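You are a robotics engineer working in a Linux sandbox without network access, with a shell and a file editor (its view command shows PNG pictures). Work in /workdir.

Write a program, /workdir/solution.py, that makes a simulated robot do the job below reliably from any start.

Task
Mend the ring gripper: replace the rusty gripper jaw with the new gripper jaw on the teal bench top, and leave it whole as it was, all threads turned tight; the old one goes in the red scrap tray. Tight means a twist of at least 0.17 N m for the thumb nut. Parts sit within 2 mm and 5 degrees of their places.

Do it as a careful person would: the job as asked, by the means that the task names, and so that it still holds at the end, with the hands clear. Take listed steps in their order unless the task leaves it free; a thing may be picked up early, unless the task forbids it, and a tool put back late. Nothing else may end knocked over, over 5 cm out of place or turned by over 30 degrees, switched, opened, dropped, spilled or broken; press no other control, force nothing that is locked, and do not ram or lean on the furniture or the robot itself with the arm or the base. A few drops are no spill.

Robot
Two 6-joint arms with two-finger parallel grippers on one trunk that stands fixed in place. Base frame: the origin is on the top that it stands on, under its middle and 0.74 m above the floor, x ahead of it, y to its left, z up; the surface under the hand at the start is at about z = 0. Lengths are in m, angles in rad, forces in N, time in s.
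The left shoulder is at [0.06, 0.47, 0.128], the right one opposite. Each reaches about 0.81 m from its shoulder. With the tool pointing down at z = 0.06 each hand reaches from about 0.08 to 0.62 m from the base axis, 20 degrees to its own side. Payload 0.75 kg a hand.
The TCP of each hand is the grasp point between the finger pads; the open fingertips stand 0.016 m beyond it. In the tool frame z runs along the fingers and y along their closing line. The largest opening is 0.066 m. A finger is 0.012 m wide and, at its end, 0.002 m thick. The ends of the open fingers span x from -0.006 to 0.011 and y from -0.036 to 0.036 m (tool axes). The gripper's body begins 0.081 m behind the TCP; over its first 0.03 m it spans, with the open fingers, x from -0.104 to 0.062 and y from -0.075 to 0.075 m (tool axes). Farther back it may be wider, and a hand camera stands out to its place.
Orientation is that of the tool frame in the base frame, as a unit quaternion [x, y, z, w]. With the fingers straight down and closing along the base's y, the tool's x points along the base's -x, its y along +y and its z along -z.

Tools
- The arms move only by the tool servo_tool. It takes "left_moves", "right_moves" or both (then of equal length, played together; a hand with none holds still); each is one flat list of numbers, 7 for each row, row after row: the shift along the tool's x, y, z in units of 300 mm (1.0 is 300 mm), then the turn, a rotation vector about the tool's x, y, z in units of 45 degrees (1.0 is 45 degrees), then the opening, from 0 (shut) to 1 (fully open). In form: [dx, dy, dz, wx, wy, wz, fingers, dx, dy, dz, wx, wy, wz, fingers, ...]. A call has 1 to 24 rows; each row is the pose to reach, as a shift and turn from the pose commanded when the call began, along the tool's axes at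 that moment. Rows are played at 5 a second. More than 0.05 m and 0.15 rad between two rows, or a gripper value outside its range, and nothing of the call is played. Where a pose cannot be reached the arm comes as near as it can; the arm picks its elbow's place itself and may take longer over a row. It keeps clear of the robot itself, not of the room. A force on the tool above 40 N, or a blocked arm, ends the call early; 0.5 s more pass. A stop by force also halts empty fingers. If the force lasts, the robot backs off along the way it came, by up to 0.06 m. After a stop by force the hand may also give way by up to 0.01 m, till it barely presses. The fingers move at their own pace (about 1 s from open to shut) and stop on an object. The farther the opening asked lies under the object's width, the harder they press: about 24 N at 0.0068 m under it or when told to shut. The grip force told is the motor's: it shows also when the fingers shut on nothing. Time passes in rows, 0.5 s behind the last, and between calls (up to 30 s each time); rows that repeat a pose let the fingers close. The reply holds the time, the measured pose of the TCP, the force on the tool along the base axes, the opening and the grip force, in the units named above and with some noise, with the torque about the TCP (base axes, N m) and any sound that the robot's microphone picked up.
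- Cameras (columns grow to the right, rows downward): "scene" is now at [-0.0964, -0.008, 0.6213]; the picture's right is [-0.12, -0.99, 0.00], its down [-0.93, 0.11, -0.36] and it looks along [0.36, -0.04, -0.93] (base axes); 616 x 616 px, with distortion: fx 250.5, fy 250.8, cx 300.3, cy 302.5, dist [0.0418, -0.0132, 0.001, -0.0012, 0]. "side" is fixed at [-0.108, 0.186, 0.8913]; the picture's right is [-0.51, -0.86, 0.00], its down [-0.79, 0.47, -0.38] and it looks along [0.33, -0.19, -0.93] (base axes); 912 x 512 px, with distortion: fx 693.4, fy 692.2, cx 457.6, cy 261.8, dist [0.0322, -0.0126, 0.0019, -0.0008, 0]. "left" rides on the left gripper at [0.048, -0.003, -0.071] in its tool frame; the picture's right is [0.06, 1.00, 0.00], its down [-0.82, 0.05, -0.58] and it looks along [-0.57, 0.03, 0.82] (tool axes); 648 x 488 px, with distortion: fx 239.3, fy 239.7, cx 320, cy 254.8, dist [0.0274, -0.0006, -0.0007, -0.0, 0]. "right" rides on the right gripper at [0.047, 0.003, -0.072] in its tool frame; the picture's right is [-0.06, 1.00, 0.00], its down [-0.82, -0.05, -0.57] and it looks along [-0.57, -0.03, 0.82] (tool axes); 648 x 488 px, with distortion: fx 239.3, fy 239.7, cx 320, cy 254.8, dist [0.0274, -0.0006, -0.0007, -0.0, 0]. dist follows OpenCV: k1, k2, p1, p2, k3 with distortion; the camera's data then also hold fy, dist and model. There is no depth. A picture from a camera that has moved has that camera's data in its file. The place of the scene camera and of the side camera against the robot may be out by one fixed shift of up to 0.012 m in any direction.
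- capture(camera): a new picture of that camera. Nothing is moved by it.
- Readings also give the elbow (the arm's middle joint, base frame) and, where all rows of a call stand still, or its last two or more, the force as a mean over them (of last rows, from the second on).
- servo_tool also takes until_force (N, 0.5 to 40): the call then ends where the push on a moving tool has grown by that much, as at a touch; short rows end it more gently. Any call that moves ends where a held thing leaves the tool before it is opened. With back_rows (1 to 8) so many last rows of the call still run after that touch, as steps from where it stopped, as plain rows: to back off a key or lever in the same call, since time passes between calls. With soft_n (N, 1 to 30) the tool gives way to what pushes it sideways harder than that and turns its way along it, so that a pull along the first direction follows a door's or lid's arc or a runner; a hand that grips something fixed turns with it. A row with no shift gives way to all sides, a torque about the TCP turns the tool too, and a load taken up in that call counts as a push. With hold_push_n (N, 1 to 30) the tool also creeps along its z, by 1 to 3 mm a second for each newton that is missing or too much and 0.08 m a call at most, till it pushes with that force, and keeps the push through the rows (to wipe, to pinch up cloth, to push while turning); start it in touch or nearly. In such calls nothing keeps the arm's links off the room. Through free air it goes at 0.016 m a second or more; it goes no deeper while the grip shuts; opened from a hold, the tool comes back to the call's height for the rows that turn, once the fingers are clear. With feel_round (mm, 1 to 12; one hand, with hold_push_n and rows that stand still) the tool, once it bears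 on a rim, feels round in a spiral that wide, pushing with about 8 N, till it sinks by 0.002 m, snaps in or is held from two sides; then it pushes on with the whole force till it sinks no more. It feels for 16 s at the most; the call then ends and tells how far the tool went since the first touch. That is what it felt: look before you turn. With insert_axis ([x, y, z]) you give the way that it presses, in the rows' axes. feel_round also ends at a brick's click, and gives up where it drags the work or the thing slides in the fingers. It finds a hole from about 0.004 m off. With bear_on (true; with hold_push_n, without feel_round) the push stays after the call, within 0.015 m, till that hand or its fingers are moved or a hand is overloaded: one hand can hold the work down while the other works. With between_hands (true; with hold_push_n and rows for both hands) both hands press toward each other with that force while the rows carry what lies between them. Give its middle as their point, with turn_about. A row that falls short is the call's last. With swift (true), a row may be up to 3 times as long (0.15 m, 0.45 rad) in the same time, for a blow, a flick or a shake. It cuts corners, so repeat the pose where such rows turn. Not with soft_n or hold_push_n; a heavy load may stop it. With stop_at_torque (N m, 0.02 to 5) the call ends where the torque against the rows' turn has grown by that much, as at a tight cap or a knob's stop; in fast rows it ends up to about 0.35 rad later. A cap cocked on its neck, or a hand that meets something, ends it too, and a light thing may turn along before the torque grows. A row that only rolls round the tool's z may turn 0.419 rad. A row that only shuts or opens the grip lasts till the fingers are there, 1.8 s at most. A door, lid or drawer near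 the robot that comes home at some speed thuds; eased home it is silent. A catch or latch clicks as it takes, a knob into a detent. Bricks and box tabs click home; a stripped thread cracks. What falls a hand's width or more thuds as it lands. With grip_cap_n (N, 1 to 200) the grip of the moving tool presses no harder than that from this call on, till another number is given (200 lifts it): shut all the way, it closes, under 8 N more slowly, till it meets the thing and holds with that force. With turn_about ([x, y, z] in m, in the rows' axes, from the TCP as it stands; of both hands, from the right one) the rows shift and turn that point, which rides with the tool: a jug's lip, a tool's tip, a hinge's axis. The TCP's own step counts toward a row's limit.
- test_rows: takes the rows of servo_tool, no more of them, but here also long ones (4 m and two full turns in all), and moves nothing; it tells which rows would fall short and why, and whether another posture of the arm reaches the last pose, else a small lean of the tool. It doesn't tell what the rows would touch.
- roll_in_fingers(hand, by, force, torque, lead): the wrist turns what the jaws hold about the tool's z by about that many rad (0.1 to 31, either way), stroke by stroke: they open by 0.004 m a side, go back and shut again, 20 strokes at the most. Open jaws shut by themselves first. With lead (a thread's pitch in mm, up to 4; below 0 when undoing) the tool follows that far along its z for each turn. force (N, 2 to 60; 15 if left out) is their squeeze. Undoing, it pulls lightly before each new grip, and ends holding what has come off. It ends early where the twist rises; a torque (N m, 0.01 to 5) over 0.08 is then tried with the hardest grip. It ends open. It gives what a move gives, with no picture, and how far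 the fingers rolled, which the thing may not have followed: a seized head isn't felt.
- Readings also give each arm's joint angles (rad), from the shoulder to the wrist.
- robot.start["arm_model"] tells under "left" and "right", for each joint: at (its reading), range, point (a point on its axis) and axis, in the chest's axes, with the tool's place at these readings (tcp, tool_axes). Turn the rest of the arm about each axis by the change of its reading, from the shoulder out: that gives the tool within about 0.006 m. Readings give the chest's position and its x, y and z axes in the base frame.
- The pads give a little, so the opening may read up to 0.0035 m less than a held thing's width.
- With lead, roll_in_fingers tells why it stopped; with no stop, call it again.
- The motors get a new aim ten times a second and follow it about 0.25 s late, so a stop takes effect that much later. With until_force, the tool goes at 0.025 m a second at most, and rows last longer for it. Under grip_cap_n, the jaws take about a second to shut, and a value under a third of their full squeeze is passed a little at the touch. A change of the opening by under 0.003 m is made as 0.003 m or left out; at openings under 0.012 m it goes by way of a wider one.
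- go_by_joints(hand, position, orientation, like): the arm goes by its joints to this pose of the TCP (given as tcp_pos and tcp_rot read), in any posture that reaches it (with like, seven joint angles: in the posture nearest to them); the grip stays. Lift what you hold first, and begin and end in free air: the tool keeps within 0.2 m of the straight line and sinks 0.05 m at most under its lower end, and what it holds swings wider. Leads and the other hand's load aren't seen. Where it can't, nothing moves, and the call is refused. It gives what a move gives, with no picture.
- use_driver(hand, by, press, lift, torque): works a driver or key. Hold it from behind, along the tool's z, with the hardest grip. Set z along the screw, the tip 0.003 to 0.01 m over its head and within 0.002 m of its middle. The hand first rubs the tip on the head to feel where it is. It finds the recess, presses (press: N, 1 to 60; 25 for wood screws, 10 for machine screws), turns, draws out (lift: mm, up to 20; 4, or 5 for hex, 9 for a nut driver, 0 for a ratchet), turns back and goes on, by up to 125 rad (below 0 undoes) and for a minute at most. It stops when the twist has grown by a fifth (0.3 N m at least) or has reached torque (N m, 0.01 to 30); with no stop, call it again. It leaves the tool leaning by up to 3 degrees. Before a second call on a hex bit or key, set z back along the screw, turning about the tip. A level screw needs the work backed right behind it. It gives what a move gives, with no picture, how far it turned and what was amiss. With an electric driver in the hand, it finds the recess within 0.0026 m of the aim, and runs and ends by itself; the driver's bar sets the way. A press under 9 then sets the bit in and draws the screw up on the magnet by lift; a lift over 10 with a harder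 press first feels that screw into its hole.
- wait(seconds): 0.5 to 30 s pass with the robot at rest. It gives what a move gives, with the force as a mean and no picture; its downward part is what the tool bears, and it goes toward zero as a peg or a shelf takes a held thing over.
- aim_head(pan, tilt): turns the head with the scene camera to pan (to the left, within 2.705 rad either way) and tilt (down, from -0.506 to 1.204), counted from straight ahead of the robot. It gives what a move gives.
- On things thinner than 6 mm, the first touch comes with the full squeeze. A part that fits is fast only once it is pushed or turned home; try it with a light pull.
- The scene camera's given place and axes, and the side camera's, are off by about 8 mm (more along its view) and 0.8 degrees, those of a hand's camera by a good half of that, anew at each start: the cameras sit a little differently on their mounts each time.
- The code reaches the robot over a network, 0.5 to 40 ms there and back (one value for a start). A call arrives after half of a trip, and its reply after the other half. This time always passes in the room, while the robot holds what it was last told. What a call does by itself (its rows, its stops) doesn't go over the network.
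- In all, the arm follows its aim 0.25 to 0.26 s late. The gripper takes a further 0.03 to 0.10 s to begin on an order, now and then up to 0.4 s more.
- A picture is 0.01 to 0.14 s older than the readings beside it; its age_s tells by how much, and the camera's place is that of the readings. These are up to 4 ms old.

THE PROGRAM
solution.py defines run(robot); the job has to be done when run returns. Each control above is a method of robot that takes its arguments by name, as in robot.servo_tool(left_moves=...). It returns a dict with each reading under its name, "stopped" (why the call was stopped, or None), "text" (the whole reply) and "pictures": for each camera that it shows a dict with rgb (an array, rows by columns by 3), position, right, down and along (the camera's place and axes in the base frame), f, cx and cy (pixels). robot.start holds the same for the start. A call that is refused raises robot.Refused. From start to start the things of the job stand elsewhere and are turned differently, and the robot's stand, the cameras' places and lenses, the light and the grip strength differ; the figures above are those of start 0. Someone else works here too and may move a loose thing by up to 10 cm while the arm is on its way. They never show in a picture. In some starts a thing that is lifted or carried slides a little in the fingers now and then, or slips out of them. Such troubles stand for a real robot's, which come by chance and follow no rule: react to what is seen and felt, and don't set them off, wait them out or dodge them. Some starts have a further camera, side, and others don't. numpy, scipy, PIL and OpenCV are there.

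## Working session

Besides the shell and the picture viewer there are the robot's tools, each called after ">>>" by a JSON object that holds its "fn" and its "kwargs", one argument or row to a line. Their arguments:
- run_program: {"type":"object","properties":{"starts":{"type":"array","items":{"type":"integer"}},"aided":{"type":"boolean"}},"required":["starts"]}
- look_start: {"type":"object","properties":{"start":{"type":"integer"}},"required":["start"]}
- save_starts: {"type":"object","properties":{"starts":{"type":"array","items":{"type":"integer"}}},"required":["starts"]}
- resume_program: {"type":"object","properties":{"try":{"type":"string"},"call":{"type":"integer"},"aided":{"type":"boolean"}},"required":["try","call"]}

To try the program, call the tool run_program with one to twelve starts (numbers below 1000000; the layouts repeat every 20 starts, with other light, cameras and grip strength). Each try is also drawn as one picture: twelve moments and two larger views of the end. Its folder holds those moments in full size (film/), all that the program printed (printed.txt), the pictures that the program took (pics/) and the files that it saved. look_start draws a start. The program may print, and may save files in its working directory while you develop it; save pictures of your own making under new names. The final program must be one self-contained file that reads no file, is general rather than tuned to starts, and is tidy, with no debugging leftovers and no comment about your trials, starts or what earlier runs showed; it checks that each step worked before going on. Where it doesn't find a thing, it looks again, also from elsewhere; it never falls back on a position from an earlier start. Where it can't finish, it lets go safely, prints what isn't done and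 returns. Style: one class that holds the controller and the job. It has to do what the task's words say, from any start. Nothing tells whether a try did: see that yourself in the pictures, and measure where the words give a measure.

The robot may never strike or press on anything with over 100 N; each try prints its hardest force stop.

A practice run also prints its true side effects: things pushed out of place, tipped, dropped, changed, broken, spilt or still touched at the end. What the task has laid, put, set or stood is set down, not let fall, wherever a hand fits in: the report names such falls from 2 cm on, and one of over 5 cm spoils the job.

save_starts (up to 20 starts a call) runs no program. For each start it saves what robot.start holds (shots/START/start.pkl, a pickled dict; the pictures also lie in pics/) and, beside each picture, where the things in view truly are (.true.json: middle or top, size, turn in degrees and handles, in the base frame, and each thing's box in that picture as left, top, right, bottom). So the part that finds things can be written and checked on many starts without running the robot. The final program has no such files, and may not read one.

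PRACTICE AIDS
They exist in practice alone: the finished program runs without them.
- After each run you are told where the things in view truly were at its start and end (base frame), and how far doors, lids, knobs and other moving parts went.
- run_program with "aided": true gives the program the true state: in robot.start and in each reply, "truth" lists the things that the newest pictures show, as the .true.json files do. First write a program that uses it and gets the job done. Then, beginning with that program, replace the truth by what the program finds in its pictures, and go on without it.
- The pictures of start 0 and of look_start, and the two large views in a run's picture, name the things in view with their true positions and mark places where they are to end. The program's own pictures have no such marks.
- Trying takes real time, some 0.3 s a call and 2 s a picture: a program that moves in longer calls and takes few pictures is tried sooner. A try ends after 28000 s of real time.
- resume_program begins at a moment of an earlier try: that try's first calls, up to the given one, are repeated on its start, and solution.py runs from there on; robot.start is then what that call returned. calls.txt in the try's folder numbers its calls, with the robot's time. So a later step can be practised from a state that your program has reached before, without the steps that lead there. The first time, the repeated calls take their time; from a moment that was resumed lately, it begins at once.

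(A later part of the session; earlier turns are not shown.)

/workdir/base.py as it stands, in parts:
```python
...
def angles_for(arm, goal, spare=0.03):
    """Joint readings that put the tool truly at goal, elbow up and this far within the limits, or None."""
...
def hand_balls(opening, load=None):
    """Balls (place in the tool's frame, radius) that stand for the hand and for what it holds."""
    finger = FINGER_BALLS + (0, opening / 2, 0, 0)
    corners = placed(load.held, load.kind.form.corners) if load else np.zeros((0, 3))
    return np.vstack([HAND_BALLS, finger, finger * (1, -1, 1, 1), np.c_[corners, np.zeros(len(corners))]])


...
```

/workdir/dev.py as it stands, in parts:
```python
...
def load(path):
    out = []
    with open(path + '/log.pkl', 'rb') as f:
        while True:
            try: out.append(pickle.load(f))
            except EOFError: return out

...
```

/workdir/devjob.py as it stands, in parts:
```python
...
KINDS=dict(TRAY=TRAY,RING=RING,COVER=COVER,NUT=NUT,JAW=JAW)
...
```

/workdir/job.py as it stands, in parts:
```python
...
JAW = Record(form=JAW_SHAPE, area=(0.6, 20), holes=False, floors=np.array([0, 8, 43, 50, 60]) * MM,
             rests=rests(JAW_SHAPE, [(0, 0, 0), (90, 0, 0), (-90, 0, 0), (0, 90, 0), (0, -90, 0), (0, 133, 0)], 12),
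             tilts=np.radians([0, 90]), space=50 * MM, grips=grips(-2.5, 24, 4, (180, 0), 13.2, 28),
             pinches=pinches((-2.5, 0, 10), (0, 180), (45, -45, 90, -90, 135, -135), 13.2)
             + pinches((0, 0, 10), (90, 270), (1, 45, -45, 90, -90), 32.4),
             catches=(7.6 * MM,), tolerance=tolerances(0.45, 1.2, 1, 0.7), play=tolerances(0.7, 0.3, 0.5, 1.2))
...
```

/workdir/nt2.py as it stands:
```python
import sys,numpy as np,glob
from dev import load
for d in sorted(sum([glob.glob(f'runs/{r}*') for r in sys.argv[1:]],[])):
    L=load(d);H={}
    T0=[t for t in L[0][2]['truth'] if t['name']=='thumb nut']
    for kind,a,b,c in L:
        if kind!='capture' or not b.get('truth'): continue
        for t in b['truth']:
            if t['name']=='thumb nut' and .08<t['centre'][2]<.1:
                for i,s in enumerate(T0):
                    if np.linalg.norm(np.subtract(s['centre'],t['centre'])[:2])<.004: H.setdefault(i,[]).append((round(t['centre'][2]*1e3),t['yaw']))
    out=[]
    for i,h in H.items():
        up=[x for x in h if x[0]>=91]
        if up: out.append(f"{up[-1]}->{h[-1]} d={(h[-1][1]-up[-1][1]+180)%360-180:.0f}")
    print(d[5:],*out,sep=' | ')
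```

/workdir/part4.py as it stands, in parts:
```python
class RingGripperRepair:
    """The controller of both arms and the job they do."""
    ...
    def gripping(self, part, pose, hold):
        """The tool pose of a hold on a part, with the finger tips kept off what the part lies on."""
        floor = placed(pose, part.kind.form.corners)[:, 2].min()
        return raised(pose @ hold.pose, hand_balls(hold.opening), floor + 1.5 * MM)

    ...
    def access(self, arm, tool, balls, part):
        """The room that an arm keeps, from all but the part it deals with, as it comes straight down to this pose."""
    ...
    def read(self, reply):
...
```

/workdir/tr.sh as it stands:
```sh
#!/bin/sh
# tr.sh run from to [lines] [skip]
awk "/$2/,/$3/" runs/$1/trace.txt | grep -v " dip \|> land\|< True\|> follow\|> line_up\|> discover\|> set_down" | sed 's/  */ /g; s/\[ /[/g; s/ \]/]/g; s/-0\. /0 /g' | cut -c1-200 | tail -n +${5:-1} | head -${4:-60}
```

```bash
cd /workdir && cat solution.py && python nt2.py 046; grep -h "heard" runs/046_*/trace.txt | sed 's/^ *[0-9]* *[0-9.]* *//' | sort | uniq -c; ./tr.sh 046_start141 "== find the new jaw" "== take off the thumb nut 1" 30; ./tr.sh 046_start141 "== put the rusty" "== check the jaws" 90
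```

```text
import sys; sys.path.insert(0,'/workdir')
from devjob import go
def run(robot): go(robot)
046_start128 | (92, 8.0)->(86, 10.0) d=2 | (92, -72.0)->(86, -74.0) d=-2 | (92, 18.0)->(86, 17.0) d=-1
046_start136 | (92, -32.0)->(86, -30.0) d=2 | (92, 69.0)->(86, 72.0) d=3 | (92, -5.0)->(86, -7.0) d=-2
046_start137 | (92, -24.0)->(86, -26.0) d=-2 | (92, 33.0)->(86, 34.0) d=1 | (92, -86.0)->(86, -83.0) d=3
046_start138 | (92, 16.0)->(86, 22.0) d=6 | (92, 45.0)->(86, 46.0) d=1 | (92, -15.0)->(86, -13.0) d=2
046_start139 | (92, 35.0)->(86, 27.0) d=-8 | (92, 25.0)->(86, 24.0) d=-1 | (92, -11.0)->(86, -10.0) d=1
046_start140 | (92, 49.0)->(86, 49.0) d=0 | (92, 31.0)->(86, 31.0) d=0 | (92, 14.0)->(86, 18.0) d=4
046_start141 | (92, -10.0)->(86, -9.0) d=1 | (92, -4.0)->(86, -7.0) d=-3 | (92, -44.0)->(86, -42.0) d=2
046_start142 | (92, 47.0)->(86, 47.0) d=0 | (92, 45.0)->(86, 45.0) d=0 | (92, 12.0)->(86, 17.0) d=5
046_start143 | (92, 27.0)->(86, 30.0) d=3 | (92, 37.0)->(86, 35.0) d=-2 | (92, 31.0)->(86, 34.0) d=3
046_start144 | (92, 1.0)->(86, -2.0) d=-3 | (92, 57.0)->(86, 52.0) d=-5 | (92, 3.0)->(86, 10.0) d=7
046_start145 | (92, 48.0)->(86, 45.0) d=-3 | (92, 77.0)->(86, 73.0) d=-4 | (92, 31.0)->(86, 30.0) d=-1
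046_start146 | (92, 125.0)->(86, 130.0) d=5 | (92, 34.0)->(86, 35.0) d=1 | (92, 50.0)->(86, 53.0) d=3
 13 28.2 == find the new jaw
 13 28.2 > find new jaw
 13 28.2 > travel [240. 451.3 290.]
 15 32.0 > visit [179.7 160. 15.] None
 15 32.0 > travel [172.5 178.7 133.5]
 17 35.2 look#5 loc=True 0.88/434 corr [1.2 1.4 1.4 0 0. 0.5]
 17 35.2 accept new jaw True 0.93/99 at [24.5 127.6 0.6 -0.3 -0.6 -172.] true-est [0.4 -0.8 -0.6] yaw -172.0 tilt 0/0
 17 35.2 == True 4 calls 6 s
 17 35.2 == take off the thumb nut 1
 314 469.5 == put the rusty jaw in the tray
 314 469.5 > scrap
 314 469.5 > bring rusty jaw .
 314 469.5 > fetch rusty jaw .
 314 469.5 > make_room rusty jaw
 314 469.5 > travel [240. 451.3 290.]
 315 474.2 > calibrate
 315 474.2 > travel [139.9 -28.8 190.]
 317 478.4 look#32 loc=True 0.87/510 corr [7.7 -7.4 0.4 -1.6 -0.1 3.]
 317 478.4 > travel [147.1 10.6 170.]
 319 482.3 look#33 loc=True 0.85/545 corr [-1.5 1.2 -1.2 -0.5 0 0.3]
 319 482.3 > travel [147.1 10.6 160.]
 321 488.2 look#34 loc=True 0.84/551 corr [0.9 0.9 0.4 -0.1 -0.1 0.6]
 321 488.2 > travel [127.4 -97.7 150.]
 323 491.3 look#35 loc=True 0.82/448 corr [-3.1 1.7 0.2 0.1 0.1 -0.9]
 324 492.7 > travel [150.7 3.3 116.]
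 328 500.5 look#36 loc=True 0.79/500 corr [-0.8 -0.8 -0.5 -0.2 -0.2 0.5]
 328 500.5 TROUBLE RuntimeError('the rusty jaw lies out of the reach of the fingers')
 328 500.5 > scrap
 328 500.5 > bring rusty jaw .
 328 500.5 > fetch rusty jaw .
 328 500.5 > make_room rusty jaw
 328 500.5 > travel [150.7 11.3 116.]
 333 510.1 look#37 loc=True 0.79/472 corr [0.3 0.3 -0.1 0.2 0.2 0.1]
 338 514.6 look#38 loc=True 0.77/446 corr [0. -0.7 0.2 0.1 0 -0.]
 342 519.3 look#39 loc=True 0.74/193 corr [-0.1 0.2 -1.1 -0.1 -0.1 -0.1]
 load 0.90/128x5 held [6.1 0. 23.9] tilt [-0.4 -0.1] to seat [-1.5 -0.1 18.3 -1.2 0.5 -0.] true-est [0.2 0.1 0.7] yaw -90.0 tilt 1/1
 342 519.3 > travel [104.5 -288.1 77.9]
 346 524.6 look#40 loc=False 0.00/0 corr [0. 0. 0. 0. 0 -0.]
 load 0.87/124x5 held [6.2 0. 23.8] tilt [-0.5 -0.1] true-est [-2.2 -0.3 0.] yaw 0.0 tilt 0/0
 346 524.6 accept scrap tray True 0.93/79 [0.9 2.5 0.6 0. -0.2 -0.8] at [-39.3 -315.8 -1.8 0.1 0 -100.2] true-est [-0.7 -0.2 1.8] yaw -100.0 tilt 0/0
 357 533.9 > leave rusty jaw
 361 537.3 look#41 loc=False 0.00/0 corr [0. 0. 0. 0. 0 0.]
 361 537.3 accept rusty jaw True 0.83/130 [0.5 -0.4 1.6 0 -0.3 -0.1] at [-39.6 -319.8 5.3 0 -0.2 -0.4] true-est [-3.3 -0.2 -1.3] yaw 0.0 tilt 0/0
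 361 537.3 > visit [111.4 -285.5 -1.8]
 361 537.3 > travel [130.6 -290.9 120.5]
 365 541.3 look#42 loc=False 0.00/0 corr [0. 0. 0. 0 0 -0.]
 365 541.3 accept scrap tray True 0.85/135 [0.9 -1.6 -1.1 -0.7 -1.3 -0.] at [-38.4 -317.4 -2.9 0.7 -1.6 -100.2] true-est [-1.2 1.2 2.9] yaw -100.0 tilt 0/2
 365 541.3 accept rusty jaw True 0.83/101 [0.4 -0.6 -0.7 0.3 0.1 -0.7] at [-39.2 -320.4 4.6 0.3 -0.2 -1.2] true-est [-3.7 0.5 -0.6] yaw 0.0 tilt 0/0
 365 541.3 == True 51 calls 54 s
 365 541.3 == fit the new jaw
 365 541.3 > fit new jaw
 365 541.3 > bring new jaw .
 365 541.3 > fetch new jaw .
 365 541.3 > make_room new jaw
 365 541.3 > travel [240. -451.1 290.]
 367 548.1 > travel [181.7 159. 74.6]
 370 552.4 look#43 loc=True 0.88/135 corr [-0.4 0.4 2.1 0 -0.2 0.1]
 370 552.4 accept new jaw True 0.92/127 [0.1 -0.1 -0.9 0.1 -0.3 0.3] at [24.7 127.5 -0.3 0.2 -0.4 -171.7] true-est [0.4 -0.6 0.3] yaw -172.0 tilt 0/0
 376 557.3 look#44 loc=False 1.00/14 corr [0. 0. 0. 0. 0 0.]
 376 557.3 accept new jaw True 0.95/176 [0.1 0.7 1.8 0.3 0.1 0.3] at [24.8 128.2 1.5 0.1 0. -171.4] true-est [0.2 -1.2 -1.5] yaw -172.0 tilt 0/0
 378 559.3 grip rank 0 lean 1 left [1.2 0.1 2.1 0 0.9 1.3]
 381 562.5 look#45 loc=True 0.85/35 corr [-0.2 0.1 -2.1 0.1 0.1 0.]
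 load 0.79/108x5 held [7.1 0.5 23.8] tilt [-0.6 -0.6] true-est [0.5 -0.8 0.] yaw -172.0 tilt 0/1
 381 562.5 > put_aside new jaw .
 381 562.5 > travel [-106.8 -60.8 73.9]
 382 564.1 TROUBLE RuntimeError('the left hand finds no way to [-0.1 -0.1 0.1]')
 382 564.1 > fit new jaw
 382 564.1 > bring new jaw .
 382 564.1 > put_aside new jaw .
 382 564.1 > travel [186.8 180.8 73.9]
 385 567.6 look#46 loc=True 0.85/66 corr [-0.1 -0.5 1.7 -0.1 0 -0.]
 load 0.82/115x5 held [7.1 0.6 23.9] tilt [-0.7 -0.7] true-est [0.8 -1.3 -1.6] yaw -172.0 tilt 0/0
 394 575.4 > leave new jaw
 398 579.4 look#47 loc=True 0.86/48 corr [0.1 0.6 -1.6 0.1 0.1 0.]
 398 579.4 accept new jaw True 0.90/135 [-0.1 0.5 -0.7 0.2 -0.4 0.5] at [30. 151.9 1. 0.2 0.3 -171.5] true-est [1.1 -0.8 -1.] yaw -171.0 tilt 0/0
 398 579.4 > fetch new jaw .
 398 579.4 > make_room new jaw
 399 580.8 > travel [187. 183.1 75.]
 401 581.6 look#48 loc=True 0.81/59 corr [-0.1 -0.1 -1.3 0.1 -0.1 -0.1]
 401 581.6 accept new jaw True 0.89/128 [0. -0.1 0.2 0. 0.1 -0.1] at [30. 151.9 1.1 0.2 0.3 -171.6] true-est [1. -0.8 -1.1] yaw -171.0 tilt 0/0
 407 586.9 look#49 loc=False 1.00/15 corr [0. 0. 0. 0 0 -0.]
 407 586.9 accept new jaw True 0.91/167 [0.5 0.4 -3.3 -0.2 1.5 0.2] at [30.6 152.2 -2.2 -2.1 0.3 -171.4] true-est [-0.2 -1.2 2.2] yaw -171.0 tilt 0/1
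 408 587.9 grip rank 0 lean 1 left [1.1 0.1 2.2 0. 0.9 1.3]
 411 591.4 look#50 loc=True 0.79/30 corr [0. 0.1 1.2 -0.1 0.1 0.]
 load 0.75/100x5 held [7.2 0.1 23.1] tilt [-0.8 -0.2] true-est [-0.3 -1.5 1.4] yaw -170.0 tilt 0/2
 411 591.4 > insert new jaw [150.7 4.8 42.]
 411 591.4 > travel [150.8 11.6 105.2]
 415 597.3 look#51 loc=True 0.88/207 corr [0.3 -1.2 2.6 -0.2 0 0.1]
 load 0.94/133x5 held [7. 0.4 23.3] tilt [0 -0.1] to seat [0. -0.3 42.6 0.9 -0.3 -0.1] true-est [0. -0.9 -1.5] yaw -90.0 tilt 2/1
 419 600.8 look#52 loc=True 0.79/211 corr [0.2 0.1 -1.7 0 -0.1 0.2]
 load 0.83/116x5 held [7. 0.2 23.6] tilt [-0.6 0.2] to seat [0.5 0.4 7.1 -0.5 -0.4 0.5] true-est [-0.4 -1.1 0.9] yaw -90.0 tilt 1/1
 423 603.1 look#53 loc=True 0.77/209 corr [0. 0. -1. 0.1 0. -0.3]
 load 0.84/119x5 held [7. 0. 23.6] tilt [-0.5 0.5] to seat [0.1 -0.1 9.7 -1. -0.5 -0.1] true-est [0. -0.8 2.3] yaw -91.0 tilt 1/1
 426 605.4 < False 
 427 605.4 look#54 loc=True 0.77/217 corr [-0.1 0.1 0.7 -0.1 0. 0.1]
 load 0.85/110x5 held [6.9 0.1 23.5] tilt [-0.1 0.3] to seat [-0.1 0.7 3.9 0. 0 0.4] true-est [0. -1.2 1.1] yaw -90.0 tilt 2/0
 433 609.7 look#55 loc=True 0.73/194 corr [-0.1 -0.2 -0.4 0. 0. -0.1]
 load 0.82/102x5 held [6.8 0.1 23.3] tilt [0.1 0.3] to seat [0 0.2 0.1 0.3 0.1 0.3] true-est [-0.1 -0.6 0.9] yaw -91.0 tilt 2/0
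 433 609.7 > leave new jaw
```

```bash
cd /workdir && for r in runs/046_*; do echo "$r: $(awk '/== find the new jaw/,/== take off the thumb nut 1/' $r/trace.txt | grep 'accept\|== True' | sed 's/  */ /g' | cut -c1-150 | tr '\n' '|')"; done
```

```text
runs/046_start128:  17 31.4 accept new jaw True 0.75/92 at [147.3 123.4 1.1 -0.1 -0.2 -5.4] true-est [-2.2 2.6 -1.1] yaw -5.0 tilt 0/0| 17 31.4 == True 4 calls 9 s|
runs/046_start136:  15 34.1 accept new jaw True 0.82/102 at [120.7 94.2 -0. 0.5 -0.6 -84.3] true-est [ 0.7 -0.2 0. ] yaw -84.0 tilt 0/1| 15 34.1 == True 4 calls 8 s|
runs/046_start137:  15 32.8 accept new jaw True 0.85/109 at [-85.4 196.6 0.7 -0.3 -0. 82.7] true-est [ 0.4 -0.6 -0.7] yaw 83.0 tilt 0/0| 15 32.8 == True 4 calls 7 s|
runs/046_start138:  15 31.9 accept new jaw True 0.88/108 at [ 90.8 198.2 0.3 -0.1 -0.2 52.4] true-est [-0.7 -0.2 -0.3] yaw 52.0 tilt 0/0| 15 31.9 == True 4 calls 8 s|
runs/046_start139:  15 29.0 accept new jaw True 0.79/74 at [ 11.3 186. 2.8 0.2 -0.8 -51.2] true-est [ 3. -2.1 -2.8] yaw -52.0 tilt 0/1| 15 29.0 == True 4 calls 7 s|
runs/046_start140:  15 32.4 accept new jaw True 0.85/94 at [ 58.3 178.4 0.7 0.1 0.3 138. ] true-est [-0.4 -1.4 -0.7] yaw 138.0 tilt 0/0| 15 32.4 == True 4 calls 6 s|
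runs/046_start141:  17 35.2 accept new jaw True 0.93/99 at [ 24.5 127.6 0.6 -0.3 -0.6 -172. ] true-est [ 0.4 -0.8 -0.6] yaw -172.0 tilt 0/0| 17 35.2 == True 4 calls 6 s|
runs/046_start142:  15 29.6 accept new jaw True 0.78/83 at [ 86.7 -73. 2.8 -0. 0.2 54.1] true-est [ 1.2 2. -2.8] yaw 54.0 tilt 0/0| 15 29.6 == True 4 calls 10 s|
runs/046_start143:  15 30.1 accept new jaw True 0.83/104 at [-85.7 175.2 0.5 0.3 0.1 115.7] true-est [ 1.6 -0.1 -0.5] yaw 116.0 tilt 0/0| 15 30.1 == True 4 calls 7 s|
runs/046_start144:  15 33.4 accept new jaw True 0.86/99 at [109.8 -88.8 0. -0.6 -0.4 71.7] true-est [-0.5 -0.3 -0. ] yaw 72.0 tilt 0/1| 15 33.4 == True 4 calls 9 s|
runs/046_start145:  15 30.4 accept new jaw True 0.94/106 at [-122.8 29.6 0.3 0.1 -0.9 -156.1] true-est [ 0.9 0.1 -0.3] yaw -156.0 tilt 0/1| 15 30.4 == True 4 calls 12 s|
runs/046_start146:  15 32.0 accept new jaw True 0.83/103 at [-27.1 217.5 2. -0. -0.2 -99.7] true-est [-0.9 -1.5 -2. ] yaw -99.0 tilt 0/0| 15 32.0 == True 4 calls 8 s|
```

```bash
cd /workdir && python - <<'E'
import pickle
from devjob import *
j=RingGripperRepair.__new__(RingGripperRepair)
n,st,kinds=pickle.load(open('runs/046_start141/ck_365.pkl','rb'));vars(j).update(st)
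for t,k in zip(j.things,kinds): t.kind=KINDS[k]
np.set_printoptions(precision=2)
p=j.new_jaw;seat=j.fixture@p.seat
for arm in j.arms:
    print(arm.hand,arm.limits.T)
    for h in JAW.grips:
        for nm,pose in(('seat',seat),('bench',p.pose)):
            tool=j.gripping(p,pose,h)
            print('  ',nm,angles_for(arm,tool,0),round(j.access(arm,tool,hand_balls(h.opening),p)*1e3,1),norm(tool[:2,3]-arm.points[0,:2]).round(3))
E
```

```text
left [[-3.05 -1.82  0.03 -3.05 -1.83 -3.05]
 [ 3.05  1.22  3.11  3.05  2.2   3.05]]
   seat [ 1.37  0.46  1.47 -0.    1.23  2.95] 52.9 0.468
   bench [1.18 0.14 2.12 0.01 0.89 1.33] 29.3 0.334
   seat [ 1.37  0.48  1.43 -0.    1.25 -0.19] 52.5 0.476
   bench [ 1.21  0.14  2.13  0.    0.89 -1.79] 25.6 0.332
right [[-3.05 -1.82  0.03 -3.05 -1.83 -3.05]
 [ 3.05  1.22  3.11  3.05  2.2   3.05]]
   seat [ 1.39  0.52  1.35  0.01  1.23 -0.12] 52.9 0.49
   bench None -1000.0 0.641
   seat [1.39 0.49 1.4  0.01 1.21 3.02] -1000.0 0.482
   bench None -1000.0 0.638
```

```bash
cd /workdir && grep -c heard runs/044_start127/trace.txt; cat nt2.py; cat tq.py; cat runs/044_start127/cks.txt; awk '/== screw on the thumb nut 1/,/== screw on the thumb nut 2/' runs/044_start127/trace.txt | grep "roll\|tighten" | sed 's/  */ /g' | cut -c1-110 | tail -52
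```

```text
0
import sys,numpy as np,glob
from dev import load
for d in sorted(sum([glob.glob(f'runs/{r}*') for r in sys.argv[1:]],[])):
    L=load(d);H={}
    T0=[t for t in L[0][2]['truth'] if t['name']=='thumb nut']
    for kind,a,b,c in L:
        if kind!='capture' or not b.get('truth'): continue
        for t in b['truth']:
            if t['name']=='thumb nut' and .08<t['centre'][2]<.1:
                for i,s in enumerate(T0):
                    if np.linalg.norm(np.subtract(s['centre'],t['centre'])[:2])<.004: H.setdefault(i,[]).append((round(t['centre'][2]*1e3),t['yaw']))
    out=[]
    for i,h in H.items():
        up=[x for x in h if x[0]>=91]
        if up: out.append(f"{up[-1]}->{h[-1]} d={(h[-1][1]-up[-1][1]+180)%360-180:.0f}")
    print(d[5:],*out,sep=' | ')
import sys,numpy as np
from dev import load
np.set_printoptions(suppress=True,precision=1,linewidth=200)
run,a0,a1=sys.argv[1],int(sys.argv[2]),int(sys.argv[3]);n=0
for kind,a,b,c in load('runs/'+run):
    if kind=='mark': continue
    n+=kind!='start'
    if a0<=n<=a1:
        if kind!='servo_tool': print(n,kind,[(t['centre'],t['yaw']) for t in b.get('truth') or [] if 'nut' in t['name']]);continue
        h='left' if 'left_moves' in a else 'right';m=np.array(a[h+'_moves']).reshape(-1,7)
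        print(n,b['time_s'],h[0],len(m),'roll %.2f g%.2f'%(m[-1,5]*np.pi/4,m[-1,6]),'w',b[h+'_width'],'G',b[h+'_gripper_force'],'F',b[h+'_contact_force'],'T',b[h+'_wrist_torque'],'q6 %.3f'%b[h+'_joint angles'][6],'STOP' if b['stopped'] else '')
    if n>a1: break
0 find the ring gripper
11 take off the thumb nut 1
91 take off the thumb nut 2
178 take off the thumb nut 3
255 take off the guard ring
286 take off the jaw cover
316 find the rusty jaw
319 put the rusty jaw in the tray
362 fit the new jaw
420 check the jaws
423 fit the jaw cover
463 fit the guard ring
547 screw on the thumb nut 1
793 screw on the thumb nut 2
884 screw on the thumb nut 3
1161 check the ring gripper
1163 get the hands clear
 575 728.1 roll -5.76 tq 0.04 w 0.021 tool [-0.4 0.7 34.9]
 584 742.1 roll -5.76 tq 0.06 w 0.021 tool [-0.9 0.8 35. ]
 589 752.3 roll -5.76 tq 0.04 w 0.0206 tool [-0.8 0.6 34.5]
 594 763.2 roll -5.76 tq 0.07 w 0.021 tool [-0.4 0.2 34.3]
 600 775.1 roll -5.76 tq 0.03 w 0.021 tool [-0.9 1. 34.3]
 605 786.4 roll -5.76 tq 0.08 w 0.0206 tool [-0.3 0.4 34.4]
 610 796.8 roll -4.84 tq -0.14 w 0.0206 stop tool [ 0.3 0.5 34.5]
 612 798.6 > tighten thumb nut 1 2.269 8.029
 619 806.3 roll -0.80 tq -0.17 w 0.021 stop tool [ 1. -1.3 35. ]
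 620 807.1 roll -0.40 tq 0.17 w 0.021 tool [ 0.5 -1.8 35. ]
 624 813.7 roll -0.80 tq 0.18 w 0.0206 tool [ 0.4 -1.1 34.9]
 625 814.4 roll -0.40 tq 0.16 w 0.0213 tool [-0.1 -1.3 34.9]
 630 822.3 roll -0.80 tq 0.18 w 0.0206 tool [ 0.8 -3.4 35.2]
 631 823.1 roll -0.40 tq 0.13 w 0.0213 tool [-0.7 -3.8 34.7]
 636 828.2 roll -0.80 tq 0.15 w 0.0213 tool [ 0.5 -2.7 34.5]
 641 833.1 roll -0.80 tq 0.22 w 0.0213 tool [ 0.2 -1.7 34.6]
 645 840.0 roll -0.80 tq 0.12 w 0.0206 tool [ 0.2 -1.1 35.1]
 646 840.8 roll -0.40 tq 0.06 w 0.0213 tool [-0.3 -1.4 35.1]
 652 846.6 roll -0.80 tq 0.33 w 0.021 tool [-0.1 1.4 35.2]
 656 851.0 roll -0.80 tq 0.33 w 0.021 tool [-0.1 1.1 35.2]
 660 855.1 roll -0.80 tq 0.37 w 0.021 tool [-0.1 0.9 35.1]
 665 863.0 roll -0.80 tq 0.14 w 0.0206 tool [ 0.7 -2.6 34.8]
 666 863.8 roll -0.40 tq 0.11 w 0.0213 tool [-0.2 -3.1 35. ]
 672 869.8 roll -0.80 tq 0.08 w 0.0203 tool [-0. 4.8 35.1]
 679 876.3 roll -0.80 tq 0.14 w 0.0189 tool [-0.6 7.8 34.7]
 684 881.4 roll -0.80 tq 0.28 w 0.021 tool [-0.1 0.9 34.3]
 690 887.1 roll -0.80 tq 0.11 w 0.0185 tool [-0.5 7.9 34.9]
 695 894.2 roll -0.80 tq 0.14 w 0.0206 tool [ 0.6 -2.5 35.4]
 696 894.9 roll -0.40 tq 0.19 w 0.0213 tool [-0.2 -2.6 35.2]
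 702 901.0 roll -0.80 tq 0.17 w 0.0199 tool [-0.4 5.8 34.8]
 707 905.9 roll -0.80 tq 0.21 w 0.0213 tool [ 0.3 -0.9 35. ]
 712 910.8 roll -0.80 tq 0.19 w 0.0199 tool [-0.4 5.3 34.9]
 717 915.7 roll -0.80 tq 0.24 w 0.0213 tool [ 0.1 -0.8 34.9]
 722 923.2 roll -0.80 tq 0.12 w 0.0206 tool [ 0.4 -1.7 35. ]
 723 924.0 roll -0.40 tq 0.16 w 0.0213 tool [-0.4 -2. 35. ]
 728 929.2 roll -0.80 tq 0.28 w 0.021 tool [-0.1 0.5 34.9]
 732 933.3 roll -0.80 tq 0.2 w 0.021 tool [-0. 3.3 34.3]
 736 937.6 roll -0.80 tq 0.15 w 0.0203 tool [-0.4 5.2 34.7]
 742 943.2 roll -0.80 tq 0.13 w 0.0189 tool [-0.6 7.6 34.1]
 748 951.6 roll -0.80 tq 0.15 w 0.0206 tool [ 0.6 -2.4 34.4]
 749 952.3 roll -0.40 tq 0.2 w 0.0213 tool [-0.5 -3.3 34.3]
 757 959.9 roll -0.80 tq 0.21 w 0.0192 tool [-0.4 6.7 33.6]
 763 965.9 roll -0.80 tq 0.21 w 0.021 tool [-0.1 -0.4 34.6]
 769 971.8 roll -0.80 tq 0.14 w 0.0203 tool [-0.5 5. 35.7]
 773 976.0 roll -0.80 tq 0.25 w 0.0196 tool [-0.5 6.6 36.4]
 779 981.9 roll -0.80 tq 0.18 w 0.021 tool [ 0.1 -0.7 34.2]
 784 990.2 roll -0.80 tq 0.21 w 0.0206 tool [ 0.8 -3.2 33.7]
 785 990.9 roll -0.40 tq 0.18 w 0.0213 tool [-0.6 -3.6 33.7]
```

```bash
cd /workdir && cat > snd.py <<'E'
import sys,glob,re,collections
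from dev import load
C=collections.Counter()
for d in sorted(sum([glob.glob(f'runs/{r}*') for r in sys.argv[1:]],[])):
    for kind,a,b,c in load(d):
        if kind in('mark','start'): continue
        for l in b['text'].split('\n'):
            k=re.sub(r'-?[0-9.]+','#',l)[:70]
            if re.match(r'(left|right)_|time_s|chest|head pan|truth',k): continue
            C[k]+=1
            if re.search('crack|thud|click|sound|heard|snap',l): print(d,l[:120])
for k,n in C.most_common(30): print(n,k)
E
python snd.py 044_start127 044_start125 044_start135 046_start128 046_start145
```

```text
5120 left joints allow a turn about the tool's z of: [#, #]
548 taken
182 right joints allow a turn about the tool's z of: [#, #]
29 stopped in row # (left hand): the torque grew by the amount asked; the
1 stopped in row # (left hand): the held thing left the tool; the comman
```

```bash
cd /workdir && python nt2.py 029 2>&1 | cut -c1-150; ls -d runs/*start107 runs/*start27 runs/*start7 2>/dev/null; python tq.py 044_start127 812 884 | cut -c1-170 | grep -v "g0.48" 
```

```text
029_start100 | (92, 59.0)->(86, 64.0) d=5 | (92, 59.0)->(86, 58.0) d=-1 | (92, 27.0)->(86, 29.0) d=2
029_start101 | (92, 56.0)->(86, 60.0) d=4 | (92, 24.0)->(86, 22.0) d=-2 | (92, 27.0)->(86, 27.0) d=0
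029_start102 | (92, 9.0)->(86, -11.0) d=-20 | (92, -66.0)->(86, -34.0) d=32 | (92, 62.0)->(86, 42.0) d=-20
029_start103 | (98, 72.0)->(98, 72.0) d=0
029_start104 | (92, 16.0)->(86, 21.0) d=5 | (92, 73.0)->(86, 74.0) d=1 | (92, 51.0)->(86, 56.0) d=5
029_start105 | (92, 76.0)->(86, 85.0) d=9 | (92, 77.0)->(86, 83.0) d=6 | (92, 73.0)->(86, 78.0) d=5
029_start106 | (91, 169.0)->(86, 49.0) d=-120 | (92, -7.0)->(86, 58.0) d=65 | (92, 29.0)->(86, 13.0) d=-16
029_start107 | (92, 115.0)->(86, 125.0) d=10 | (92, 163.0)->(86, 173.0) d=10 | (92, 28.0)->(86, 28.0) d=0
029_start108 | (92, 27.0)->(86, 32.0) d=5 | (92, -34.0)->(86, -33.0) d=1 | (92, -55.0)->(86, -49.0) d=6
029_start109 | (92, 35.0)->(86, 38.0) d=3 | (92, 66.0)->(86, 62.0) d=-4 | (92, 83.0)->(86, 85.0) d=2
029_start110
029_start111 | (92, 76.0)->(86, 78.0) d=2 | (92, 75.0)->(86, 74.0) d=-1 | (92, 31.0)->(86, 32.0) d=1
runs/002_start7
runs/003_start7
runs/004_start7
runs/005_start7
runs/006_start7
runs/007_start7
runs/008_start7
runs/009_start7
runs/010_start7
runs/011_start7
runs/012_start7
runs/013_start7
runs/014_start7
runs/015_start7
runs/017_start7
runs/018_start7
runs/019_start7
runs/020_start7
runs/025_start27
runs/026_start27
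runs/027_start27
runs/028_start27
runs/029_start107
runs/030_start107
runs/031_start107
runs/032_start107
runs/033_start107
runs/034_start107
runs/035_start107
runs/036_start107
runs/042_start107
runs/043_start107
812 1020.5 l 2 roll 0.00 g0.00 w 0.021 G 23.5 F [4.8, -15.7, 0.6] T [0.29, 0.18, 0.04] q6 2.878 
813 1021.4 l 2 roll 0.01 g0.00 w 0.021 G 22.7 F [3.6, -14.7, 1.7] T [0.36, 0.04, -0.02] q6 2.869 
814 1023.0 l 5 roll -0.01 g0.00 w 0.021 G 22.2 F [1.2, -2.1, 3.8] T [0.31, 0.08, -0.01] q6 2.878 
815 capture [([0.28, 0.195, 0.017], 29.0), ([0.25, 0.075, 0.086], 14.0), ([0.212, 0.007, 0.096], 18.0)]
816 1023.8 l 1 roll 0.02 g0.00 w 0.021 G 23.3 F [-4.2, 13.7, -3.9] T [-0.3, -0.17, 0.02] q6 2.864 
817 1024.6 l 1 roll 0.05 g0.00 w 0.021 G 23.3 F [1.1, -1.0, 3.4] T [-0.29, -0.18, 0.01] q6 2.813 
818 capture [([0.28, 0.195, 0.017], 29.0), ([0.25, 0.075, 0.086], 14.0), ([0.211, 0.008, 0.098], 14.0)]
819 1025.5 l 1 roll -0.00 g0.00 w 0.0213 G 22.5 F [-4.4, 14.3, -3.1] T [-0.3, -0.15, 0.01] q6 2.812 
820 1026.2 l 1 roll -0.00 g0.00 w 0.021 G 22.6 F [-2.4, 5.5, 1.3] T [0.13, 0.01, 0.0] q6 2.812 
821 1026.9 l 1 roll -0.00 g0.00 w 0.021 G 22.4 F [0.3, 1.5, 6.6] T [0.29, 0.19, -0.03] q6 2.812 
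822 1027.7 l 1 roll -0.00 g0.00 w 0.021 G 22.6 F [-1.5, 4.2, 4.9] T [-0.27, -0.07, 0.01] q6 2.812 
823 1028.4 l 1 roll -0.00 g0.00 w 0.021 G 23.3 F [-0.9, 3.9, 8.6] T [0.08, 0.08, 0.02] q6 2.812 
824 capture [([0.28, 0.195, 0.017], 29.0), ([0.25, 0.075, 0.086], 14.0), ([0.211, 0.008, 0.092], 11.0)]
825 1032.1 l 15 roll -0.52 g0.00 w 0.021 G 23.2 F [-5.6, 14.2, 2.2] T [-0.29, -0.26, 0.04] q6 -2.936 
826 1033.0 l 2 roll -0.01 g0.00 w 0.021 G 23.1 F [-0.4, -1.3, -17.2] T [-0.42, -0.14, 0.0] q6 -2.939 
827 1033.8 l 1 roll 0.00 g0.00 w 0.021 G 23.1 F [-1.8, 3.0, -4.5] T [-0.08, -0.02, -0.02] q6 -2.937 
832 1041.3 l 2 roll -0.00 g0.00 w 0.0206 G 23.3 F [2.2, -7.1, -2.3] T [0.01, 0.12, 0.03] q6 2.871 
833 1045.6 l 15 roll -0.52 g0.00 w 0.0206 G 22.4 F [0.4, -1.4, -14.5] T [-0.47, -0.06, 0.04] q6 -2.873 
834 1046.4 l 1 roll -0.01 g0.00 w 0.0206 G 22.5 F [1.0, -3.5, -0.1] T [0.23, 0.1, -0.03] q6 -2.875 
837 1052.4 l 2 roll -0.00 g0.00 w 0.021 G 23.3 F [2.5, -7.0, 1.2] T [0.33, 0.1, -0.03] q6 2.868 
838 1055.9 l 15 roll -0.52 g0.00 w 0.021 G 22.8 F [-1.0, 2.7, -0.3] T [-0.27, -0.21, 0.01] q6 -2.885 
839 1056.7 l 1 roll -0.00 g0.00 w 0.021 G 22.8 F [-1.9, 1.3, -1.8] T [-0.21, -0.09, -0.02] q6 -2.892 
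845 1064.9 l 2 roll -0.00 g0.00 w 0.0206 G 22.6 F [-6.1, 15.7, -0.6] T [-0.39, -0.03, -0.04] q6 2.875 
846 1068.9 l 15 roll -0.52 g0.00 w 0.0206 G 22.3 F [-3.6, 2.4, 2.0] T [-0.34, -0.13, 0.01] q6 -2.876 
847 1069.6 l 1 roll -0.01 g0.00 w 0.0206 G 23.3 F [1.0, -6.7, -0.7] T [0.14, -0.01, -0.08] q6 -2.882 
850 1075.4 l 2 roll -0.00 g0.00 w 0.0206 G 23.0 F [1.0, -2.4, -0.6] T [-0.01, 0.06, -0.01] q6 2.868 
851 1079.8 l 15 roll -0.52 g0.00 w 0.0206 G 23.1 F [-0.3, -1.5, -0.6] T [-0.31, -0.06, 0.04] q6 -2.878 
852 1080.5 l 1 roll -0.02 g0.00 w 0.0206 G 22.4 F [-0.6, 0.6, 0.5] T [-0.1, -0.12, -0.06] q6 -2.880 
857 1088.2 l 2 roll 0.00 g0.00 w 0.021 G 23.0 F [0.3, -1.7, 8.1] T [0.29, 0.15, -0.01] q6 2.871 
858 1092.7 l 15 roll -0.52 g0.00 w 0.021 G 22.8 F [-2.1, 3.8, 3.5] T [-0.3, -0.02, 0.02] q6 -2.883 
859 1093.4 l 1 roll -0.01 g0.00 w 0.021 G 23.1 F [-1.6, 2.4, -5.7] T [-0.45, 0.08, 0.01] q6 -2.885 
862 1099.4 l 2 roll -0.00 g0.00 w 0.021 G 22.1 F [1.6, -6.9, 1.6] T [0.37, 0.19, 0.0] q6 2.869 
863 1102.9 l 13 roll -1.44 g0.00 w 0.0206 G 22.8 F [-0.7, 6.1, -0.1] T [-0.16, -0.06, -0.02] q6 -0.511 STOP
864 1103.7 l 1 roll -0.00 g0.00 w 0.0206 G 23.0 F [-1.1, -0.2, -1.2] T [0.17, -0.17, -0.06] q6 -0.485 
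868 1107.9 l 2 roll 0.00 g0.15 w 0.021 G 23.1 F [-3.1, 8.3, 0.0] T [-0.29, -0.14, 0.05] q6 0.649 
869 1109.5 l 8 roll 0.80 g0.15 w 0.021 G 23.0 F [-3.7, 9.2, -1.2] T [-0.36, -0.22, -0.13] q6 0.400 STOP
870 1110.3 l 1 roll 0.40 g0.15 w 0.0213 G 23.3 F [0.0, -2.0, 0.2] T [-0.15, 0.0, 0.08] q6 0.035 
874 1114.3 l 2 roll 0.00 g0.15 w 0.0206 G 22.9 F [2.4, -9.0, 1.7] T [0.27, 0.0, -0.02] q6 0.644 
875 1116.6 l 8 roll 0.80 g0.15 w 0.021 G 23.0 F [-1.1, 2.3, 0.3] T [-0.25, 0.06, -0.09] q6 0.236 STOP
876 1117.3 l 1 roll 0.40 g0.15 w 0.021 G 23.1 F [0.2, 2.0, 1.7] T [0.37, 0.2, 0.16] q6 -0.134 
879 1120.4 l 2 roll -0.00 g0.70 w 0.0458 G 0.1 F [0.8, -3.8, -0.7] T [-0.1, -0.01, 0.0] q6 -0.143 
880 1121.9 l 5 roll 0.00 g0.70 w 0.0458 G 0.1 F [0.2, -1.2, -6.8] T [-0.33, -0.12, 0.04] q6 -0.145 
881 capture [([0.28, 0.195, 0.017], 29.0), ([0.25, 0.075, 0.086], 14.0), ([0.211, 0.008, 0.086], -3.0)]
882 1125.2 l 13 roll -1.58 g0.70 w 0.0458 G 0.0 F [1.0, -2.0, 5.7] T [0.34, 0.09, -0.01] q6 1.471 
883 1126.3 l 2 roll 0.00 g1.00 w 0.0658 G 0.1 F [0.5, -4.3, 4.7] T [0.32, 0.18, -0.04] q6 1.482 
884 capture [([0.28, 0.195, 0.017], 29.0), ([0.25, 0.075, 0.086], 14.0), ([0.211, 0.008, 0.086], -3.0)]
```

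```bash
cd /workdir && head -5 runs/046_start145/calls.txt | cut -c1-200; cat > es.py <<'E'
import re,glob,sys,numpy as np
np.set_printoptions(suppress=True,precision=2,linewidth=220)
for r in sorted(sum([glob.glob(f'runs/{x}*') for x in sys.argv[1:]],[])):
    T=open(r+'/trace.txt').read();P=open(r+'/printed.txt').read()
    for i in '123':
        m=re.search(rf'== screw on the thumb nut {i}(.*?)== (True|False)',T,re.S)
        if not m: continue
        R=[(float(a),float(t),'stop' in s) for a,t,s in re.findall(r'roll (\S+) tq (\S+) w \S+ (stop|) ?tool',m.group(1))]
        free=[t for a,t,s in R if a<-2 and not s][:5]
        k=[j for j,(a,t,s) in enumerate(R) if a==-.8]
        edge=[R[j][1] for j in k if j+1<len(R) and R[j+1][0]!=-.4]
        push=[t for a,t,s in R if a==-.4]
        if edge or '-a' in sys.argv: print(r[5:],i,'SLIP' if f'nut {i} below' in P else 'ok  ','free',np.array(free),'push',np.array(push).max(),'edge',np.sort(edge)[::-1][:6],len(edge))
E
python es.py 044 046
```

```text
1 1.6 s servo_tool
2 6.0 s servo_tool
3 6.0 s capture
4 10.9 s servo_tool
5 10.9 s capture
044_start124 1 SLIP free [0.06 0.01 0.04 0.05 0.08] push 0.24 edge [0.31 0.29 0.27 0.25 0.25 0.24] 22
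044_start124 2 ok   free [0.08 0.02 0.02 0.06 0.02] push 0.21 edge [0.34 0.33 0.31 0.3  0.29 0.23] 13
044_start124 3 ok   free [0.   0.04 0.02 0.02 0.03] push 0.22 edge [0.22 0.22] 2
044_start127 1 SLIP free [0.04 0.06 0.04 0.07 0.03] push 0.2 edge [0.37 0.33 0.33 0.28 0.28 0.25] 22
044_start127 3 SLIP free [0.   0.02 0.03 0.08 0.01] push 0.25 edge [0.29 0.26 0.25 0.25 0.24 0.23] 22
044_start129 2 SLIP free [0.01 0.01 0.07 0.06 0.01] push 0.25 edge [0.38 0.35 0.31 0.31 0.29 0.29] 22
044_start130 1 ok   free [0.   0.07 0.09 0.05 0.08] push 0.26 edge [0.38 0.3  0.27 0.26 0.25 0.23] 17
044_start130 2 ok   free [0.05 0.05 0.03 0.07 0.07] push 0.24 edge [0.22 0.22 0.22 0.21 0.15 0.15] 9
044_start131 1 SLIP free [ 0.07 -0.01  0.06  0.05  0.05] push 0.22 edge [0.35 0.29 0.26 0.25 0.24 0.24] 22
044_start131 3 SLIP free [ 0.03 -0.01  0.04  0.06  0.06] push 0.24 edge [0.4  0.28 0.25 0.25 0.24 0.24] 22
044_start132 1 SLIP free [ 0.03  0.03  0.04 -0.02  0.03] push 0.27 edge [0.3  0.29 0.26 0.25 0.25 0.22] 22
044_start132 2 ok   free [ 0.06 -0.03  0.04  0.05  0.  ] push 0.29 edge [0.26 0.21 0.2  0.17 0.15] 5
044_start132 3 ok   free [0.04 0.02 0.03 0.02 0.07] push 0.24 edge [0.19 0.16] 2
044_start133 1 SLIP free [-0.01 -0.03  0.03  0.   -0.02] push 0.19 edge [0.36 0.34 0.32 0.32 0.28 0.24] 22
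044_start133 2 ok   free [0.06 0.08 0.03 0.02 0.03] push 0.16 edge [0.36 0.29 0.29 0.29 0.25 0.24] 22
044_start133 3 ok   free [0.09 0.03 0.01 0.03 0.03] push 0.22 edge [0.19 0.18 0.16 0.14 0.1 ] 5
044_start135 1 SLIP free [ 0.    0.03 -0.04  0.03  0.01] push 0.26 edge [0.26 0.26 0.25 0.24 0.23 0.22] 22
044_start135 2 SLIP free [ 0.07 -0.01  0.07  0.07  0.05] push 0.25 edge [0.26 0.25 0.22 0.21 0.21 0.2 ] 22
044_start135 3 SLIP free [0.04 0.05 0.01 0.06 0.08] push 0.26 edge [0.3  0.3  0.3  0.28 0.26 0.26] 22
046_start128 1 SLIP free [0.01 0.04 0.05 0.05 0.07] push 0.19 edge [0.26 0.25 0.24 0.24 0.23 0.23] 22
046_start128 2 SLIP free [] push 0.35 edge [0.23 0.22 0.21 0.2  0.2  0.2 ] 22
046_start128 3 SLIP free [0.07 0.04 0.07 0.   0.05] push 0.2 edge [0.29 0.23 0.22 0.21 0.21 0.19] 22
046_start136 2 ok   free [0.02 0.1  0.09 0.09 0.03] push 0.38 edge [0.41 0.41 0.4  0.25 0.25 0.16] 9
046_start136 3 ok   free [0.03 0.03 0.01 0.02 0.03] push 0.28 edge [0.34 0.31 0.22 0.21 0.13] 5
046_start137 1 ok   free [0.05 0.02 0.06 0.03 0.07] push 0.24 edge [0.16 0.15 0.14 0.12 0.09] 5
046_start137 2 ok   free [0.02 0.03 0.06 0.01 0.05] push 0.22 edge [0.28 0.26 0.25 0.24 0.24] 5
046_start137 3 SLIP free [0.03 0.03 0.01 0.05 0.04] push 0.21 edge [0.32 0.32 0.3  0.29 0.29 0.26] 22
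046_start139 2 ok   free [0.07 0.07 0.05 0.02 0.06] push 0.27 edge [0.28 0.19 0.17 0.13 0.11] 5
046_start139 3 SLIP free [0.02 0.03 0.03 0.04 0.05] push 0.22 edge [0.38 0.28 0.26 0.23 0.23 0.22] 22
046_start141 1 ok   free [0.01 0.06 0.06 0.   0.06] push 0.33 edge [0.25 0.22 0.16 0.15 0.13] 5
046_start141 2 ok   free [0.06 0.02 0.1  0.03 0.04] push 0.25 edge [0.28 0.23] 2
046_start144 1 ok   free [ 0.03 -0.04  0.06 -0.01  0.05] push 0.32 edge [0.33 0.3  0.3  0.27 0.25 0.22] 17
046_start144 3 SLIP free [0.   0.09 0.03 0.09 0.06] push 0.26 edge [0.3  0.3  0.23 0.22 0.21 0.2 ] 22
046_start145 1 SLIP free [0.06 0.04 0.03 0.05 0.04] push 0.26 edge [0.34 0.34 0.29 0.28 0.26 0.26] 22
046_start145 2 SLIP free [ 0.08  0.07  0.07  0.06 -0.01] push 0.24 edge [0.32 0.3  0.28 0.27 0.27 0.26] 22
046_start145 3 SLIP free [0.03 0.06 0.07 0.04 0.01] push 0.24 edge [0.28 0.26 0.24 0.24 0.23 0.2 ] 22
```

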